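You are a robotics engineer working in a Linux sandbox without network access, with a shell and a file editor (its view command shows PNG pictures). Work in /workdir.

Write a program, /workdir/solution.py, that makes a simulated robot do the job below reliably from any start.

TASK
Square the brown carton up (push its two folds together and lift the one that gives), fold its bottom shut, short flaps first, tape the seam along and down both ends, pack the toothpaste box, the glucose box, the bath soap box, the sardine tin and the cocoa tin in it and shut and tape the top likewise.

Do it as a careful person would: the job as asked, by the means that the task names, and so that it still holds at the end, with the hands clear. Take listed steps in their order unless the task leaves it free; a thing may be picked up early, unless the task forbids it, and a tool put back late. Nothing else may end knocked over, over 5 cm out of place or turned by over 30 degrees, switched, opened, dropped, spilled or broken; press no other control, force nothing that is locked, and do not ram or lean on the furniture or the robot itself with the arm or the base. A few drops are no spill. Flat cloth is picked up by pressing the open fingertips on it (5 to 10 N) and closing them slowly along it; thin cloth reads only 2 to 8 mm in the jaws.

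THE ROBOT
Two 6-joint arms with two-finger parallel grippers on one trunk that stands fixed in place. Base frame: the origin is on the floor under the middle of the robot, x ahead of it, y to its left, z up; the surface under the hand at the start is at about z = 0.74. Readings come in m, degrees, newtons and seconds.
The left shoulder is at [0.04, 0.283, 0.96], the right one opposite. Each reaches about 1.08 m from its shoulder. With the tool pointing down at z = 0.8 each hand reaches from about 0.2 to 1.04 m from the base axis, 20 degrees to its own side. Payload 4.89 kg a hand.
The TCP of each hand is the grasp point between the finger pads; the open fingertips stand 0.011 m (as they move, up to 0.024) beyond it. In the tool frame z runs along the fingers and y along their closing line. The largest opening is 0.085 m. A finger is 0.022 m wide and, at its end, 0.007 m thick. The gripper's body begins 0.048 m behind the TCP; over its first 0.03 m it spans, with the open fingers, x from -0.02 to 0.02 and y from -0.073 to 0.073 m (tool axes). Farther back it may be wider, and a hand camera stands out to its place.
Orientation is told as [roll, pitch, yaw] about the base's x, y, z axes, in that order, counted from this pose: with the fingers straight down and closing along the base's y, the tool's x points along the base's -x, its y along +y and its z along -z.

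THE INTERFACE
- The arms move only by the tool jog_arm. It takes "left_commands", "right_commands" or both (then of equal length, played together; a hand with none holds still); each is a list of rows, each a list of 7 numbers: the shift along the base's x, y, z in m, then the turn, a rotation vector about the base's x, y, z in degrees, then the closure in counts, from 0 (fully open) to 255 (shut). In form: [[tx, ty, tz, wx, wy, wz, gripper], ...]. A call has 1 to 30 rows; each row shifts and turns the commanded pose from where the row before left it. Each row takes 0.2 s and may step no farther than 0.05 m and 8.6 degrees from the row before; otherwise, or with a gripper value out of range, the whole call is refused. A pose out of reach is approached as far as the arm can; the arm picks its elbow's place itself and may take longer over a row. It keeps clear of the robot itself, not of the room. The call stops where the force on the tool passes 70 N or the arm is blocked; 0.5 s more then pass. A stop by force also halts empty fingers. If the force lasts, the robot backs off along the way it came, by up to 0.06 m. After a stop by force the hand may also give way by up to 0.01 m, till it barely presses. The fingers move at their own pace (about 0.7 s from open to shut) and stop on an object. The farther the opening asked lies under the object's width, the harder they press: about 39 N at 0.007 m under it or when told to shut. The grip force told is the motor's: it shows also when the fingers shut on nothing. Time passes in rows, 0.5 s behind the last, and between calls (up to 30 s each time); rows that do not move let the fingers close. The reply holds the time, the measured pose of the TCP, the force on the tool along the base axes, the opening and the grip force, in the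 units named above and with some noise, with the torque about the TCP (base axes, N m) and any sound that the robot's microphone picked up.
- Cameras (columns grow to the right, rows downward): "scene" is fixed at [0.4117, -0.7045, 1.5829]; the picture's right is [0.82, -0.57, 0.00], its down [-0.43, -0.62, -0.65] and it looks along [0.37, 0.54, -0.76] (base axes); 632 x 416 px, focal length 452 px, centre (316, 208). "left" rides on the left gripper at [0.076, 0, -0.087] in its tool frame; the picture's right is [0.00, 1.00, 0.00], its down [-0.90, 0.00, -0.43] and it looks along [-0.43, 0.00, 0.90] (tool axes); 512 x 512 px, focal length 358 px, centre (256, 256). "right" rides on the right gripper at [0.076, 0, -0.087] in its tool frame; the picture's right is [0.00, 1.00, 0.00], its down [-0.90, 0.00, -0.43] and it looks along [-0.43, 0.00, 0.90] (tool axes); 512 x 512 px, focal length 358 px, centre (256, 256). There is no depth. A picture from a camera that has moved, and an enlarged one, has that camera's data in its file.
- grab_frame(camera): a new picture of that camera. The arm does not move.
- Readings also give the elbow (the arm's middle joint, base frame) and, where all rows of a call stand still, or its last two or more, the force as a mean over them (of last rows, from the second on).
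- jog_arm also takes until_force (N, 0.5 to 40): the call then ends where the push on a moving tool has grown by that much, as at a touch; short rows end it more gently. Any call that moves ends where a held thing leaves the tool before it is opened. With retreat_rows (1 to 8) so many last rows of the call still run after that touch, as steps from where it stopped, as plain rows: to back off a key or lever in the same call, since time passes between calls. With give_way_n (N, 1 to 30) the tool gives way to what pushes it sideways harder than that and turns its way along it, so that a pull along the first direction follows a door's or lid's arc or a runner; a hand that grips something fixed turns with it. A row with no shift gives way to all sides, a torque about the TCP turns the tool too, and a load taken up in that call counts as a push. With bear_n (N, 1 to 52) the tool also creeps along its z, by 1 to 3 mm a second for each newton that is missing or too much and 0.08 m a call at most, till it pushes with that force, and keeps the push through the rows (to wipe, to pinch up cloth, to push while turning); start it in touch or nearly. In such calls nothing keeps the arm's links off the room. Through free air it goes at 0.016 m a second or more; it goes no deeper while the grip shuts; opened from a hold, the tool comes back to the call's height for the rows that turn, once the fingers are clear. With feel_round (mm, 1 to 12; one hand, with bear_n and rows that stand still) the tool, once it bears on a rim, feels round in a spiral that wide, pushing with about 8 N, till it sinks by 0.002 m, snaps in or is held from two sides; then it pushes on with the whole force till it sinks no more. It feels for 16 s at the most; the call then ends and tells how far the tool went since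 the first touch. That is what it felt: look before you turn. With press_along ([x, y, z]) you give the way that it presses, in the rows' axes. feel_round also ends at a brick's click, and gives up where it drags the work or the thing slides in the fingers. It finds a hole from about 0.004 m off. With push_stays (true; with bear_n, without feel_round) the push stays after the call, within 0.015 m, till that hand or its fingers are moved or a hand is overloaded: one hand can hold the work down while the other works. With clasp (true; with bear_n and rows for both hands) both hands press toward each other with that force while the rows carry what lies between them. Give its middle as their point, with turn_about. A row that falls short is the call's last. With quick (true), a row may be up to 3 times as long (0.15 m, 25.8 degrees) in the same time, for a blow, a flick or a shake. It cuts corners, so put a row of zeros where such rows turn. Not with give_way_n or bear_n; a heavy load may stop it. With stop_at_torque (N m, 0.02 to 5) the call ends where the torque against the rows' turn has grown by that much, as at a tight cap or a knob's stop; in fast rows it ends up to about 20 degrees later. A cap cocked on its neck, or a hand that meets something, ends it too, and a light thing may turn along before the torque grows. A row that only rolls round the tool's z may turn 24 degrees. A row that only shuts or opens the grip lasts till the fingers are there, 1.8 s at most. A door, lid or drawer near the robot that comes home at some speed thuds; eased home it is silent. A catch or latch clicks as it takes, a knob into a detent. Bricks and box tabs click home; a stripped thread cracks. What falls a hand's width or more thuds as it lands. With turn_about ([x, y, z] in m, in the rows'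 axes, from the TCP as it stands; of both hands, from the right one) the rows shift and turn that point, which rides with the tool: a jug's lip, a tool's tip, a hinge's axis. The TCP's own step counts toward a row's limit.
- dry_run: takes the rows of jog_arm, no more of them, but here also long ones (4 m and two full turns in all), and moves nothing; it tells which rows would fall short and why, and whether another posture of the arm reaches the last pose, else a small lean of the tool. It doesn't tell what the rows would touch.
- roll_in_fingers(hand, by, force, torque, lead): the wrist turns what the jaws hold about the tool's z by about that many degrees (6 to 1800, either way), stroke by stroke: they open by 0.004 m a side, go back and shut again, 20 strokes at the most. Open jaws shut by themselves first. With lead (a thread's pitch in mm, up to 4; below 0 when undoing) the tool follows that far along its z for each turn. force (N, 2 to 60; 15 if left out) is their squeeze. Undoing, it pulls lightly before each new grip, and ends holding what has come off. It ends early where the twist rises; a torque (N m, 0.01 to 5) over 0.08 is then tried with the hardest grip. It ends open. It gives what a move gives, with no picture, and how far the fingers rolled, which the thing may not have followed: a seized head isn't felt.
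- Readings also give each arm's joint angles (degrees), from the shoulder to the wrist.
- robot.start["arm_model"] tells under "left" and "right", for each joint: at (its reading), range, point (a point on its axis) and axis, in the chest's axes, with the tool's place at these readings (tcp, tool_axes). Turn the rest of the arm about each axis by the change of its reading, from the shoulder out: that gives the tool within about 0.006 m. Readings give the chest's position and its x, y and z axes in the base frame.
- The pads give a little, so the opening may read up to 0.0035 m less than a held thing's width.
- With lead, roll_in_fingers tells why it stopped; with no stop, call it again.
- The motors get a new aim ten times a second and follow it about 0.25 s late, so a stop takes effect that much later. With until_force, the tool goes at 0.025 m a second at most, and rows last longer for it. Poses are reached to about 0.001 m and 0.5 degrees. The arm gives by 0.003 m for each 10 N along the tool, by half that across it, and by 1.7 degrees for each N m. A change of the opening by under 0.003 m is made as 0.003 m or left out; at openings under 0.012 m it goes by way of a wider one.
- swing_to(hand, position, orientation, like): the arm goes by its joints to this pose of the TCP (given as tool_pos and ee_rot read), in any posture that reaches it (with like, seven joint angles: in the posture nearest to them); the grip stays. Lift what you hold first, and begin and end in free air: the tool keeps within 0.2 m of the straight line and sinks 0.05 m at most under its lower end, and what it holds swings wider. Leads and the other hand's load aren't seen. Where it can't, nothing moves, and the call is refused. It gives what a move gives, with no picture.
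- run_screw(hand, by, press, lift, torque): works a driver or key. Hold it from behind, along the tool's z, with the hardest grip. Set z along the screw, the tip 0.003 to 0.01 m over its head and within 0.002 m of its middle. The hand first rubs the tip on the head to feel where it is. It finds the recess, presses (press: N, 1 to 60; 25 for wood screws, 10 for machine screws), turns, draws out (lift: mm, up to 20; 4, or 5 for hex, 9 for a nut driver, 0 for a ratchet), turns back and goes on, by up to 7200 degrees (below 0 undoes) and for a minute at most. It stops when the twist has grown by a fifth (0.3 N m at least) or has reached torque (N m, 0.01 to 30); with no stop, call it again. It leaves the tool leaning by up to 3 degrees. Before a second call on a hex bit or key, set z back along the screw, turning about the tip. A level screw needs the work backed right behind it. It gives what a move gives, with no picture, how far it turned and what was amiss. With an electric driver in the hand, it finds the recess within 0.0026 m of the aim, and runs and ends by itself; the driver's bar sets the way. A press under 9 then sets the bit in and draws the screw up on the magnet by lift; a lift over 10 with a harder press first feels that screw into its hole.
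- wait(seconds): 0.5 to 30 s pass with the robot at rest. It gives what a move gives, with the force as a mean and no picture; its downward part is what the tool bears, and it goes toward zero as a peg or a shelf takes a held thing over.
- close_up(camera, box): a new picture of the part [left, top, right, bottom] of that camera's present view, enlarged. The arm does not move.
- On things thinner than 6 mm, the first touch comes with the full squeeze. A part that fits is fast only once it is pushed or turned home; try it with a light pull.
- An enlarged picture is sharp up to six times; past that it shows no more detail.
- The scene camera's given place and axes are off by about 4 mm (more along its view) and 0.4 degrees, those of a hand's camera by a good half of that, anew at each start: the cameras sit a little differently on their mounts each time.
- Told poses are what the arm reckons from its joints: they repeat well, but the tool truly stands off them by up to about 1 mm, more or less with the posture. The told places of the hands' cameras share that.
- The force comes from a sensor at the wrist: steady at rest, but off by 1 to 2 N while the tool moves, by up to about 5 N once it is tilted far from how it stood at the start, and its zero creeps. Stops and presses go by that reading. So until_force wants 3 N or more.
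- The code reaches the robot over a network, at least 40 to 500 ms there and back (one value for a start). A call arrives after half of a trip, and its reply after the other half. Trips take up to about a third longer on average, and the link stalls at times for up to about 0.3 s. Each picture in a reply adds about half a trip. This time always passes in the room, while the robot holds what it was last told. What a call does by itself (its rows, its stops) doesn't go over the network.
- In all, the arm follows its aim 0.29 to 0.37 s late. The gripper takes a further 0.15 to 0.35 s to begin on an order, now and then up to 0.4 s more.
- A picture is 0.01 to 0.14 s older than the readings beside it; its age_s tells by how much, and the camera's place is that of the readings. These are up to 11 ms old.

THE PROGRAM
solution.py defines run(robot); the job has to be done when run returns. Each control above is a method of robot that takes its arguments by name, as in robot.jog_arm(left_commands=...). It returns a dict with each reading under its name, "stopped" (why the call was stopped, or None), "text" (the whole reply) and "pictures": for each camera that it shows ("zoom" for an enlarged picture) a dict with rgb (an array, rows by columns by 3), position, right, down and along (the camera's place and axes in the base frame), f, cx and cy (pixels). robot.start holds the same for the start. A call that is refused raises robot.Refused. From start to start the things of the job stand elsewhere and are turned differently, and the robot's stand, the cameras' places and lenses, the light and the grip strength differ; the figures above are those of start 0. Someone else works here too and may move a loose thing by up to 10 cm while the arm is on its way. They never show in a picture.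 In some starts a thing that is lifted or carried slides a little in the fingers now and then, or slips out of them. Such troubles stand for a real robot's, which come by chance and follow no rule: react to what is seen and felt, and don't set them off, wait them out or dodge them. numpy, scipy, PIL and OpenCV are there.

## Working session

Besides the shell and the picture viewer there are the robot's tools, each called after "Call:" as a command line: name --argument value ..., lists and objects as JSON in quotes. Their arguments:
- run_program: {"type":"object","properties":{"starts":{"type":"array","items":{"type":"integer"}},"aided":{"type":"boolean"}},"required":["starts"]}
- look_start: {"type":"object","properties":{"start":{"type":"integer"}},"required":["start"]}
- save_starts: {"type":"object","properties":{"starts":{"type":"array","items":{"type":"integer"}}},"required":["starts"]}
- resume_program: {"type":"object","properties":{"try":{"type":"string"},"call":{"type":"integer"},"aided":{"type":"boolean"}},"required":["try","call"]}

Start 0 reads:
time_s: 0.0
left_tool_pos: [0.5807, 0.2077, 1.0329]
left_ee_rot: [-0.1, -0.2, 0.0]
left_wrist_force: [0.0, 0.0, 0.0]
left_ft_torque: [0.0, 0.0, 0.0]
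left_grip_width: 0.0853
left_grip_force: 0.0
left_joint angles: [8.3, 9.1, 0.0, 96.4, 105.7, 89.9, 8.4]
left_elbow: [0.126, 0.403, 1.3801]
right_tool_pos: [0.5171, -0.2166, 1.0769]
right_ee_rot: [0.0, 0.0, -0.1]
right_wrist_force: [0.0, 0.0, 0.0]
right_ft_torque: [0.0, 0.0, 0.0]
right_grip_width: 0.0853
right_grip_force: 0.1
right_joint angles: [8.5, -0.6, 0.0, 100.3, 99.7, 90.0, 8.5]
right_elbow: [0.0549, -0.414, 1.3851]
chest position: [0.0001, 0.0001, 0.9597]
chest axes: [[1.0, -0.0004, 0.0], [0.0004, 1.0, 0.0], [0.0, 0.0, 1.0]]
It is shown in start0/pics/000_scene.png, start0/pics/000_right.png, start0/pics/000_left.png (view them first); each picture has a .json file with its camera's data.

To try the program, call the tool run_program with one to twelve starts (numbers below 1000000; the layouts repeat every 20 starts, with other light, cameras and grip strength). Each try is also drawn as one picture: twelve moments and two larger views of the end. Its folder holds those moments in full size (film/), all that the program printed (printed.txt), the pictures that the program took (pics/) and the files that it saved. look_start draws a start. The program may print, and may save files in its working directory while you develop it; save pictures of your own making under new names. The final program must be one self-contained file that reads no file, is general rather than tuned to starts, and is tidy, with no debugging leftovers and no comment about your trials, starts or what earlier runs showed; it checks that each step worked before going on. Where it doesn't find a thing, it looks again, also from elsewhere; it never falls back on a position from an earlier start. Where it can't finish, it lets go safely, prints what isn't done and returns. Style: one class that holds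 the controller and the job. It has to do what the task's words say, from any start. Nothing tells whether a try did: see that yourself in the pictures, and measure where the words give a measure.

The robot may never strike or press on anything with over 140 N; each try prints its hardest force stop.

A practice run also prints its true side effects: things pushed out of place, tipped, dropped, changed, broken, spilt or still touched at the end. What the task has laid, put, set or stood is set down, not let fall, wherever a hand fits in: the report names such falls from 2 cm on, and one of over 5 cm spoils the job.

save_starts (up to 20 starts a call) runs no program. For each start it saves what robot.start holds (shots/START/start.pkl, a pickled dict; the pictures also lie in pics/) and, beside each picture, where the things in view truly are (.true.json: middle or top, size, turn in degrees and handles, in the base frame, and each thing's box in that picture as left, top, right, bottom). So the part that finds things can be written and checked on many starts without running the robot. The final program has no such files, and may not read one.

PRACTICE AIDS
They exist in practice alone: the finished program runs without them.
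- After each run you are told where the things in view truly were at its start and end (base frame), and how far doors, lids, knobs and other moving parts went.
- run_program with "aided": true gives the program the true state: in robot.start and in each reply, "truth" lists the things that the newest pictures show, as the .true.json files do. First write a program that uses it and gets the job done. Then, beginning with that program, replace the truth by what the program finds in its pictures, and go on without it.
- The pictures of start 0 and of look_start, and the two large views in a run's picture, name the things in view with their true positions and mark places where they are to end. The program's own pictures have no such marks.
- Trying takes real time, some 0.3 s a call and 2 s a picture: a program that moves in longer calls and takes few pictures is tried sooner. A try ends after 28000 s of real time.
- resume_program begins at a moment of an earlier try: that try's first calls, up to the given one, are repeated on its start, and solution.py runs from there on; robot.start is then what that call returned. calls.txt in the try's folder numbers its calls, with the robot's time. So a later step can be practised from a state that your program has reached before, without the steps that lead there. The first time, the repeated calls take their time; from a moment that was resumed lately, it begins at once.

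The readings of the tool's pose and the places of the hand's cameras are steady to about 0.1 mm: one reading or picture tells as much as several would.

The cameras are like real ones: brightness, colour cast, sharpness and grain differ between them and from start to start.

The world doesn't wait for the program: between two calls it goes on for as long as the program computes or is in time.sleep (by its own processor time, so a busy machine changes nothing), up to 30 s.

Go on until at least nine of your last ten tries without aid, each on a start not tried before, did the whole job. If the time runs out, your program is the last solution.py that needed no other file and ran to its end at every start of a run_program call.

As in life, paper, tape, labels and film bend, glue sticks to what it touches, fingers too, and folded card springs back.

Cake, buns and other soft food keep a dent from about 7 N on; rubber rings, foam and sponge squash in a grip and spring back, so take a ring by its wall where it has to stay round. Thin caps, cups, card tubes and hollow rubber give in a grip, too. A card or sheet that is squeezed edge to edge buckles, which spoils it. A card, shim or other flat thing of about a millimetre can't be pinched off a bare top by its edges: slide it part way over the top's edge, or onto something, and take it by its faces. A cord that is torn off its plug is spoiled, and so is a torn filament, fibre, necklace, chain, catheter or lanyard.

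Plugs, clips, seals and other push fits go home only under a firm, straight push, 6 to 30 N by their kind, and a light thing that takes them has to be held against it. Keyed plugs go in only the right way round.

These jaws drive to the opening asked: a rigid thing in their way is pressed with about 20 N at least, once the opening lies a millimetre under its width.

```bash
cd /workdir; ls -laR . | head -50; nproc; free -g; python3 -c "import numpy, scipy, cv2, PIL; print(numpy.__version__, scipy.__version__, cv2.__version__, PIL.__version__)"; python3 --version; for f in start0/pics/*.json; do echo $f; cat $f; echo; done
```

```text
.:
total 16
drwxr-xr-x  4 agent agent 4096 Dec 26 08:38 .
drwxr-xr-x 22 root  root  4096 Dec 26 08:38 ..
drwxr-xr-x  2 agent agent 4096 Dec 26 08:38 pics
drwxr-xr-x  3 agent agent 4096 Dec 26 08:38 start0

./pics:
total 8
drwxr-xr-x 2 agent agent 4096 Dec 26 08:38 .
drwxr-xr-x 4 agent agent 4096 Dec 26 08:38 ..

./start0:
total 12
drwxr-xr-x 3 agent agent 4096 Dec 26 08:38 .
drwxr-xr-x 4 agent agent 4096 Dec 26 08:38 ..
drwxr-xr-x 2 agent agent 4096 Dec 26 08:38 pics

./start0/pics:
total 1020
drwxr-xr-x 2 agent agent   4096 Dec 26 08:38 .
drwxr-xr-x 3 agent agent   4096 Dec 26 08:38 ..
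-rw-r--r-- 1 agent agent    197 Jan  1  1970 000_left.json
-rw-r--r-- 1 agent agent 314670 Jan  1  1970 000_left.png
-rw-r--r-- 1 agent agent    190 Jan  1  1970 000_right.json
-rw-r--r-- 1 agent agent 332441 Jan  1  1970 000_right.png
-rw-r--r-- 1 agent agent    199 Jan  1  1970 000_scene.json
-rw-r--r-- 1 agent agent 368916 Jan  1  1970 000_scene.png
2
               total        used        free      shared  buff/cache   available
Mem:               3           0           3           0           0           3
Swap:              0           0           0
2.3.5 1.16.1 4.12.0 12.3.0
Python 3.13.15
start0/pics/000_left.json
{"position": [0.5044, 0.2081, 1.1194], "right": [-0.0009, 1.0, -0.0023], "down": [0.9015, 0.0018, 0.4329], "along": [0.4329, -0.0017, -0.9015], "f": 358.5, "cx": 256.0, "cy": 256.0, "age_s": 0.094}
start0/pics/000_right.json
{"position": [0.4426, -0.2162, 1.164], "right": [0.0004, 1.0, 0.0], "down": [0.9026, -0.0004, 0.4304], "along": [0.4304, -0.0, -0.9026], "f": 358.5, "cx": 256.0, "cy": 256.0, "age_s": 0.094}
start0/pics/000_scene.json
{"position": [0.4117, -0.7045, 1.5829], "right": [0.8245, -0.5659, 0.0], "down": [-0.4279, -0.6234, -0.6544], "along": [0.3703, 0.5395, -0.7562], "f": 451.8, "cx": 316.0, "cy": 208.0, "age_s": 0.093}
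```

View /workdir/start0/pics/000_scene.png

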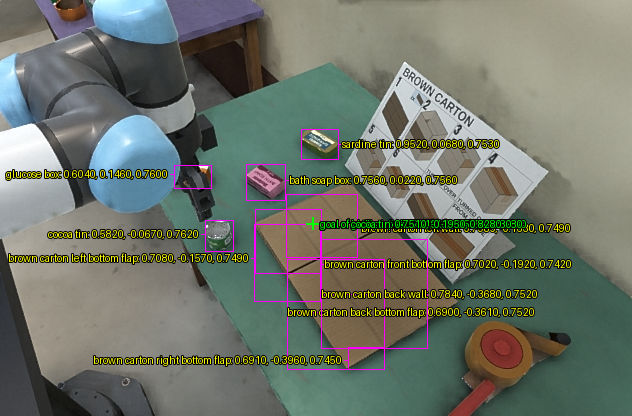

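View /workdir/start0/pics/000_right.png

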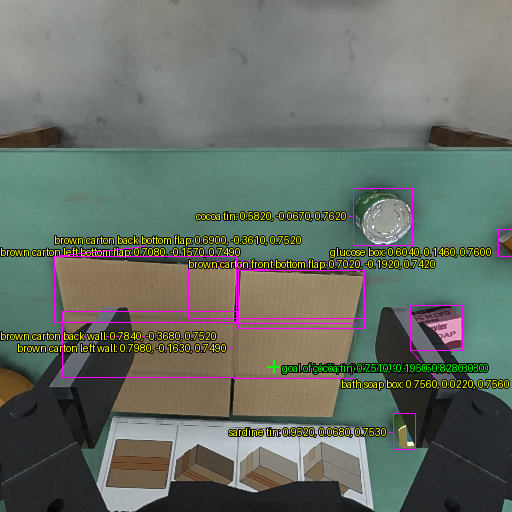

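View /workdir/start0/pics/000_left.png

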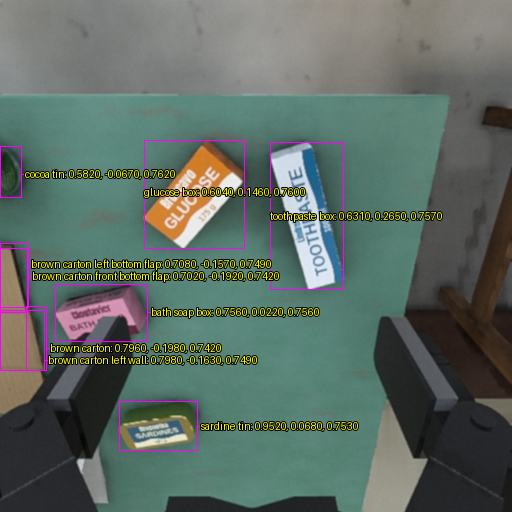

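Call:
save_starts --starts '[0,1,2,3,4,5,6,7,8,9,10,11,12,13,14,15,16,17,18,19]'

```text
shots/0: start.pkl, pics/000_scene.true.json, pics/000_right.true.json, pics/000_left.true.json
shots/1: start.pkl, pics/000_scene.true.json, pics/000_right.true.json, pics/000_left.true.json
shots/2: start.pkl, pics/000_scene.true.json, pics/000_right.true.json, pics/000_left.true.json
shots/3: start.pkl, pics/000_scene.true.json, pics/000_right.true.json, pics/000_left.true.json
shots/4: start.pkl, pics/000_scene.true.json, pics/000_right.true.json, pics/000_left.true.json
shots/5: start.pkl, pics/000_scene.true.json, pics/000_right.true.json, pics/000_left.true.json
shots/6: start.pkl, pics/000_scene.true.json, pics/000_right.true.json, pics/000_left.true.json
shots/7: start.pkl, pics/000_scene.true.json, pics/000_right.true.json, pics/000_left.true.json
shots/8: start.pkl, pics/000_scene.true.json, pics/000_right.true.json, pics/000_left.true.json
shots/9: start.pkl, pics/000_scene.true.json, pics/000_right.true.json, pics/000_left.true.json
shots/10: start.pkl, pics/000_scene.true.json, pics/000_right.true.json, pics/000_left.true.json
shots/11: start.pkl, pics/000_scene.true.json, pics/000_right.true.json, pics/000_left.true.json
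shots/12: start.pkl, pics/000_scene.true.json, pics/000_right.true.json, pics/000_left.true.json
shots/13: start.pkl, pics/000_scene.true.json, pics/000_right.true.json, pics/000_left.true.json
shots/14: start.pkl, pics/000_scene.true.json, pics/000_right.true.json, pics/000_left.true.json
shots/15: start.pkl, pics/000_scene.true.json, pics/000_right.true.json, pics/000_left.true.json
shots/16: start.pkl, pics/000_scene.true.json, pics/000_right.true.json, pics/000_left.true.json
shots/17: start.pkl, pics/000_scene.true.json, pics/000_right.true.json, pics/000_left.true.json
shots/18: start.pkl, pics/000_scene.true.json, pics/000_right.true.json, pics/000_left.true.json
shots/19: start.pkl, pics/000_scene.true.json, pics/000_right.true.json, pics/000_left.true.json
```

```bash
cd /workdir; ls -la shots/0 shots/0/pics; cat shots/0/pics/000_scene.true.json; echo; cat shots/0/pics/000_right.true.json; echo; cat shots/0/pics/000_left.true.json; python3 -c "
import pickle
d=pickle.load(open('shots/0/start.pkl','rb'))
for k,v in d.items():
    if k=='pictures':
        for c,p in v.items(): print(c,{a:(b if a!='rgb' else b.shape) for a,b in p.items()})
    else: print(k,repr(v))
"
```

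```text
shots/0:
total 2324
drwxr-xr-x  3 agent agent    4096 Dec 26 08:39 .
drwxr-xr-x 22 agent agent    4096 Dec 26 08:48 ..
drwxr-xr-x  2 agent agent    4096 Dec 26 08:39 pics
-rw-r--r--  1 agent agent 2366235 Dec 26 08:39 start.pkl

shots/0/pics:
total 1020
drwxr-xr-x 2 agent agent   4096 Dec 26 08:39 .
drwxr-xr-x 3 agent agent   4096 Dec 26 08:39 ..
-rw-r--r-- 1 agent agent    197 Jan  1  1970 000_left.json
-rw-r--r-- 1 agent agent 313503 Jan  1  1970 000_left.png
-rw-r--r-- 1 agent agent   2526 Jan  1  1970 000_left.true.json
-rw-r--r-- 1 agent agent    190 Jan  1  1970 000_right.json
-rw-r--r-- 1 agent agent 331398 Jan  1  1970 000_right.png
-rw-r--r-- 1 agent agent   2539 Jan  1  1970 000_right.true.json
-rw-r--r-- 1 agent agent    199 Jan  1  1970 000_scene.json
-rw-r--r-- 1 agent agent 363486 Jan  1  1970 000_scene.png
-rw-r--r-- 1 agent agent   2570 Jan  1  1970 000_scene.true.json
{"time_s": 0.0, "things": [{"name": "brown carton", "centre": [0.796, -0.198, 0.742], "size": [0.24, 0.101, 0.004], "yaw": -94.0, "tilt": 0, "foot_top_z": [0.74, 0.743]}, {"name": "toothpaste box", "centre": [0.631, 0.265, 0.757], "size": [0.15, 0.04, 0.034], "yaw": -163.0, "tilt": 0, "foot_top_z": [0.74, 0.774]}, {"name": "brown carton inside", "top": [0.751, -0.195, 0.828], "size": [0.228, 0.158], "yaw": -94.0}, {"name": "glucose box", "centre": [0.604, 0.146, 0.76], "size": [0.095, 0.05, 0.04], "yaw": 138.0, "tilt": 0, "foot_top_z": [0.74, 0.78], "box": [174, 165, 211, 188]}, {"name": "bath soap box", "centre": [0.756, 0.022, 0.756], "size": [0.085, 0.052, 0.033], "yaw": 104.0, "tilt": 0, "foot_top_z": [0.74, 0.773], "box": [246, 164, 285, 200]}, {"name": "sardine tin", "centre": [0.952, 0.068, 0.753], "size": [0.104, 0.056, 0.027], "yaw": 103.0, "tilt": 0, "foot_top_z": [0.74, 0.767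], "box": [301, 129, 338, 159]}, {"name": "cocoa tin", "centre": [0.582, -0.067, 0.762], "size": [0.054, 0.054, 0.044], "yaw": -87.0, "tilt": 0, "foot_top_z": [0.74, 0.784], "box": [205, 220, 233, 251]}, {"name": "brown carton front bottom flap", "centre": [0.702, -0.192, 0.742], "handles": [[0.67, -0.15, 0.742]], "moves": "turns", "axis": [0.07, 1.0, 0.0], "pivot": [0.745, -0.195, 0.742], "now": 0.0, "shut_open": [90.0, 0.0], "box": [254, 224, 320, 301]}, {"name": "brown carton left bottom flap", "centre": [0.708, -0.157, 0.749], "handles": [[0.672, -0.182, 0.75]], "moves": "turns", "axis": [-0.07, -1.0, 0.03], "pivot": [0.751, -0.16, 0.749], "now": 0.0, "shut_open": [90.0, 0.0], "box": [255, 209, 321, 273]}, {"name": "brown carton back bottom flap", "centre": [0.69, -0.361, 0.752], "handles": [[0.653, -0.398, 0.752]], "moves": "turns", "axis": [-0.07, -1.0, 0.0], "pivot": [0.733, -0.364, 0.752], "now": 0.0, "shut_open": [90.0, 0.0], "box": [287, 259, 384, 369]}, {"name": "brown carton right bottom flap", "centre": [0.691, -0.396, 0.745], "handles": [[0.659, -0.367, 0.744]], "moves": "turns", "axis": [0.07, 1.0, -0.03], "pivot": [0.734, -0.399, 0.745], "now": -0.0, "shut_open": [90.0, 0.0], "box": [348, 347, 384, 369]}, {"name": "brown carton left wall", "centre": [0.798, -0.163, 0.749], "moves": "turns", "axis": [-1.0, 0.07, 0.0], "pivot": [0.792, -0.248, 0.75], "now": 2.0, "shut_open": [90.0, 0.0], "box": [286, 194, 357, 257]}, {"name": "brown carton back wall", "centre": [0.784, -0.368, 0.752], "moves": "turns", "axis": [-1.0, 0.07, 0.0], "pivot": [0.775, -0.487, 0.75], "now": 178.0, "shut_open": [90.0, 0.0], "box": [321, 239, 427, 348]}]}
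{"time_s": 0.0, "things": [{"name": "brown carton", "centre": [0.796, -0.198, 0.742], "size": [0.24, 0.101, 0.004], "yaw": -94.0, "tilt": 0, "foot_top_z": [0.74, 0.743]}, {"name": "toothpaste box", "centre": [0.631, 0.265, 0.757], "size": [0.15, 0.04, 0.034], "yaw": -163.0, "tilt": 0, "foot_top_z": [0.74, 0.774]}, {"name": "brown carton inside", "top": [0.751, -0.195, 0.828], "size": [0.228, 0.158], "yaw": -94.0}, {"name": "glucose box", "centre": [0.604, 0.146, 0.76], "size": [0.095, 0.05, 0.04], "yaw": 138.0, "tilt": 0, "foot_top_z": [0.74, 0.78], "box": [498, 229, 512, 256]}, {"name": "bath soap box", "centre": [0.756, 0.022, 0.756], "size": [0.085, 0.052, 0.033], "yaw": 104.0, "tilt": 0, "foot_top_z": [0.74, 0.773], "box": [410, 305, 462, 350]}, {"name": "sardine tin", "centre": [0.952, 0.068, 0.753], "size": [0.104, 0.056, 0.027], "yaw": 103.0, "tilt": 0, "foot_top_z": [0.74, 0.767], "box": [393, 413, 415, 449]}, {"name": "cocoa tin", "centre": [0.582, -0.067, 0.762], "size": [0.054, 0.054, 0.044], "yaw": -87.0, "tilt": 0, "foot_top_z": [0.74, 0.784], "box": [353, 188, 412, 245]}, {"name": "brown carton front bottom flap", "centre": [0.702, -0.192, 0.742], "handles": [[0.67, -0.15, 0.742]], "moves": "turns", "axis": [0.07, 1.0, 0.0], "pivot": [0.745, -0.195, 0.742], "now": 0.0, "shut_open": [90.0, 0.0], "box": [188, 261, 363, 318]}, {"name": "brown carton left bottom flap", "centre": [0.708, -0.157, 0.749], "handles": [[0.672, -0.182, 0.75]], "moves": "turns", "axis": [-0.07, -1.0, 0.03], "pivot": [0.751, -0.16, 0.749], "now": 0.0, "shut_open": [90.0, 0.0], "box": [238, 270, 364, 328]}, {"name": "brown carton back bottom flap", "centre": [0.69, -0.361, 0.752], "handles": [[0.653, -0.398, 0.752]], "moves": "turns", "axis": [-0.07, -1.0, 0.0], "pivot": [0.733, -0.364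, 0.752], "now": 0.0, "shut_open": [90.0, 0.0], "box": [54, 256, 236, 322]}, {"name": "brown carton right bottom flap", "centre": [0.691, -0.396, 0.745], "handles": [[0.659, -0.367, 0.744]], "moves": "turns", "axis": [0.07, 1.0, -0.03], "pivot": [0.734, -0.399, 0.745], "now": -0.0, "shut_open": [90.0, 0.0]}, {"name": "brown carton left wall", "centre": [0.798, -0.163, 0.749], "moves": "turns", "axis": [-1.0, 0.07, 0.0], "pivot": [0.792, -0.248, 0.75], "now": 2.0, "shut_open": [90.0, 0.0], "box": [233, 323, 355, 378]}, {"name": "brown carton back wall", "centre": [0.784, -0.368, 0.752], "moves": "turns", "axis": [-1.0, 0.07, 0.0], "pivot": [0.775, -0.487, 0.75], "now": 178.0, "shut_open": [90.0, 0.0], "box": [62, 311, 237, 377]}]}
{"time_s": 0.0, "things": [{"name": "brown carton", "centre": [0.796, -0.198, 0.742], "size": [0.24, 0.101, 0.004], "yaw": -94.0, "tilt": 0, "foot_top_z": [0.74, 0.743], "box": [26, 306, 46, 370]}, {"name": "toothpaste box", "centre": [0.631, 0.265, 0.757], "size": [0.15, 0.04, 0.034], "yaw": -163.0, "tilt": 0, "foot_top_z": [0.74, 0.774], "box": [270, 142, 343, 289]}, {"name": "brown carton inside", "top": [0.751, -0.195, 0.828], "size": [0.228, 0.158], "yaw": -94.0}, {"name": "glucose box", "centre": [0.604, 0.146, 0.76], "size": [0.095, 0.05, 0.04], "yaw": 138.0, "tilt": 0, "foot_top_z": [0.74, 0.78], "box": [144, 140, 244, 248]}, {"name": "bath soap box", "centre": [0.756, 0.022, 0.756], "size": [0.085, 0.052, 0.033], "yaw": 104.0, "tilt": 0, "foot_top_z": [0.74, 0.773], "box": [55, 284, 147, 341]}, {"name": "sardine tin", "centre": [0.952, 0.068, 0.753], "size": [0.104, 0.056, 0.027], "yaw": 103.0, "tilt": 0, "foot_top_z": [0.74, 0.767], "box": [119, 401, 197, 450]}, {"name": "cocoa tin", "centre": [0.582, -0.067, 0.762], "size": [0.054, 0.054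, 0.044], "yaw": -87.0, "tilt": 0, "foot_top_z": [0.74, 0.784], "box": [0, 146, 21, 197]}, {"name": "brown carton front bottom flap", "centre": [0.702, -0.192, 0.742], "handles": [[0.67, -0.15, 0.742]], "moves": "turns", "axis": [0.07, 1.0, 0.0], "pivot": [0.745, -0.195, 0.742], "now": 0.0, "shut_open": [90.0, 0.0], "box": [0, 243, 28, 307]}, {"name": "brown carton left bottom flap", "centre": [0.708, -0.157, 0.749], "handles": [[0.672, -0.182, 0.75]], "moves": "turns", "axis": [-0.07, -1.0, 0.03], "pivot": [0.751, -0.16, 0.749], "now": 0.0, "shut_open": [90.0, 0.0], "box": [0, 248, 27, 312]}, {"name": "brown carton back bottom flap", "centre": [0.69, -0.361, 0.752], "handles": [[0.653, -0.398, 0.752]], "moves": "turns", "axis": [-0.07, -1.0, 0.0], "pivot": [0.733, -0.364, 0.752], "now": 0.0, "shut_open": [90.0, 0.0]}, {"name": "brown carton right bottom flap", "centre": [0.691, -0.396, 0.745], "handles": [[0.659, -0.367, 0.744]], "moves": "turns", "axis": [0.07, 1.0, -0.03], "pivot": [0.734, -0.399, 0.745], "now": -0.0, "shut_open": [90.0, 0.0]}, {"name": "brown carton left wall", "centre": [0.798, -0.163, 0.749], "moves": "turns", "axis": [-1.0, 0.07, 0.0], "pivot": [0.792, -0.248, 0.75], "now": 2.0, "shut_open": [90.0, 0.0], "box": [0, 310, 44, 370]}, {"name": "brown carton back wall", "centre": [0.784, -0.368, 0.752], "moves": "turns", "axis": [-1.0, 0.07, 0.0], "pivot": [0.775, -0.487, 0.75], "now": 178.0, "shut_open": [90.0, 0.0]}]}stopped None
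text 'time_s: 0.0\nleft_tool_pos: [0.5807, 0.2077, 1.0329]\nleft_ee_rot: [-0.1, -0.2, 0.0]\nleft_wrist_force: [0.0, 0.0, 0.0]\nleft_ft_torque: [0.0, 0.0, 0.0]\nleft_grip_width: 0.0853\nleft_grip_force: 0.0\nleft_joint angles: [8.3, 9.1, 0.0, 96.4, 105.7, 89.9, 8.4]\nleft_elbow: [0.126, 0.403, 1.3801]\nright_tool_pos: [0.5171, -0.2166, 1.0769]\nright_ee_rot: [0.0, 0.0, -0.1]\nright_wrist_force: [0.0, 0.0, 0.0]\nright_ft_torque: [0.0, 0.0, 0.0]\nright_grip_width: 0.0853\nright_grip_force: 0.1\nright_joint angles: [8.5, -0.6, 0.0, 100.3, 99.7, 90.0, 8.5]\nright_elbow: [0.0549, -0.414, 1.3851]\nchest position: [0.0001, 0.0001, 0.9597]\nchest axes: [[1.0, -0.0004, 0.0], [0.0004, 1.0, 0.0], [0.0, 0.0, 1.0]]'
time_s 0.0
left_tool_pos [0.5807, 0.2077, 1.0329]
left_ee_rot [-0.1, -0.2, 0.0]
left_wrist_force [0.0, 0.0, 0.0]
left_ft_torque [0.0, 0.0, 0.0]
left_grip_width 0.0853
left_grip_force 0.0
left_joint angles [8.3, 9.1, 0.0, 96.4, 105.7, 89.9, 8.4]
left_elbow [0.126, 0.403, 1.3801]
right_tool_pos [0.5171, -0.2166, 1.0769]
right_ee_rot [0.0, 0.0, -0.1]
right_wrist_force [0.0, 0.0, 0.0]
right_ft_torque [0.0, 0.0, 0.0]
right_grip_width 0.0853
right_grip_force 0.1
right_joint angles [8.5, -0.6, 0.0, 100.3, 99.7, 90.0, 8.5]
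right_elbow [0.0549, -0.414, 1.3851]
chest position [0.0001, 0.0001, 0.9597]
chest axes [[1.0, -0.0004, 0.0], [0.0004, 1.0, 0.0], [0.0, 0.0, 1.0]]
scene {'position': array([ 0.4117, -0.7045,  1.5829]), 'right': array([ 0.8245, -0.5659,  0.    ]), 'down': array([-0.4279, -0.6234, -0.6544]), 'along': array([ 0.3703,  0.5395, -0.7562]), 'f': 451.8, 'cx': 316.0, 'cy': 208.0, 'age_s': 0.093, 'rgb': (416, 632, 3)}
right {'position': array([ 0.4426, -0.2162,  1.164 ]), 'right': array([4.e-04, 1.e+00, 0.e+00]), 'down': array([ 9.026e-01, -4.000e-04,  4.304e-01]), 'along': array([ 0.4304, -0.    , -0.9026]), 'f': 358.5, 'cx': 256.0, 'cy': 256.0, 'age_s': 0.094, 'rgb': (512, 512, 3)}
left {'position': array([0.5044, 0.2081, 1.1194]), 'right': array([-9.0e-04,  1.0e+00, -2.3e-03]), 'down': array([0.9015, 0.0018, 0.4329]), 'along': array([ 0.4329, -0.0017, -0.9015]), 'f': 358.5, 'cx': 256.0, 'cy': 256.0, 'age_s': 0.094, 'rgb': (512, 512, 3)}
arm_model {'left': {'at': [8.34, 9.11, 0.0, 96.42, 105.72, 89.94, 8.36], 'range': [[-170.0, 170.0], [-95.0, 112.0], [0.0, 0.0], [2.0, 164.0], [-66.0, 273.0], [-170.0, 170.0], [-175.0, 175.0]], 'point': [[0.06, 0.42, 0.0], [0.04, 0.2835, 0.0], [0.04, 0.2835, 0.0], [0.1256, 0.4033, 0.4196], [0.4993, 0.3485, 0.3147], [0.4808, 0.2229, 0.3147], [0.5801, 0.2082, 0.2151]], 'axis': [[0.0, 0.0, -1.0], [0.1451, 0.9894, 0.0], [0.0, 0.0, 0.0], [0.1451, 0.9894, 0.0], [-0.1451, -0.9894, 0.0], [0.9894, -0.1451, 0.0034], [-0.0032, 0.0015, 1.0]], 'slides': [False, False, False, False, False, False, False], 'tcp': [0.5805, 0.208, 0.073], 'tool_axes': [[-1.0, -0.0003, -0.0032], [-0.0003, 1.0, -0.0015], [0.0032, -0.0015, -1.0]]}, 'right': {'at': [8.47, -0.57, 0.0, 100.26, 99.7, 89.96, 8.51], 'range': [[-170.0, 170.0], [-95.0, 112.0], [0.0, 0.0], [2.0, 164.0], [-66.0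, 273.0], [-170.0, 170.0], [-175.0, 175.0]], 'point': [[0.06, -0.42, 0.0], [0.0397, -0.2835, 0.0], [0.0397, -0.2835, 0.0], [0.0548, -0.4137, 0.425], [0.437, -0.3568, 0.3589], [0.4183, -0.2312, 0.3589], [0.5172, -0.2164, 0.259]], 'axis': [[0.0, 0.0, 1.0], [-0.1472, 0.9891, 0.0], [0.0, 0.0, 0.0], [-0.1472, 0.9891, 0.0], [0.1472, -0.9891, 0.0], [-0.9891, -0.1472, -0.0001], [0.0, 0.0006, -1.0]], 'slides': [False, False, False, False, False, False, False], 'tcp': [0.5172, -0.2163, 0.1169], 'tool_axes': [[-1.0, 0.0008, 0.0], [0.0008, 1.0, 0.0006], [0.0, 0.0006, -1.0]]}}
```

```bash
cd /workdir; mkdir -p tmp; python3 -c "
from PIL import Image
import pickle
for g in range(2):
    W=Image.new('RGB',(632*3,416*4))
    for i in range(10):
        s=g*10+i
        d=pickle.load(open(f'shots/{s}/start.pkl','rb'))
        W.paste(Image.fromarray(d['pictures']['scene']['rgb']),((i%3)*632,(i//3)*416))
    W.save(f'tmp/scenes{g}.png')
"
```

```text
(no output)
```

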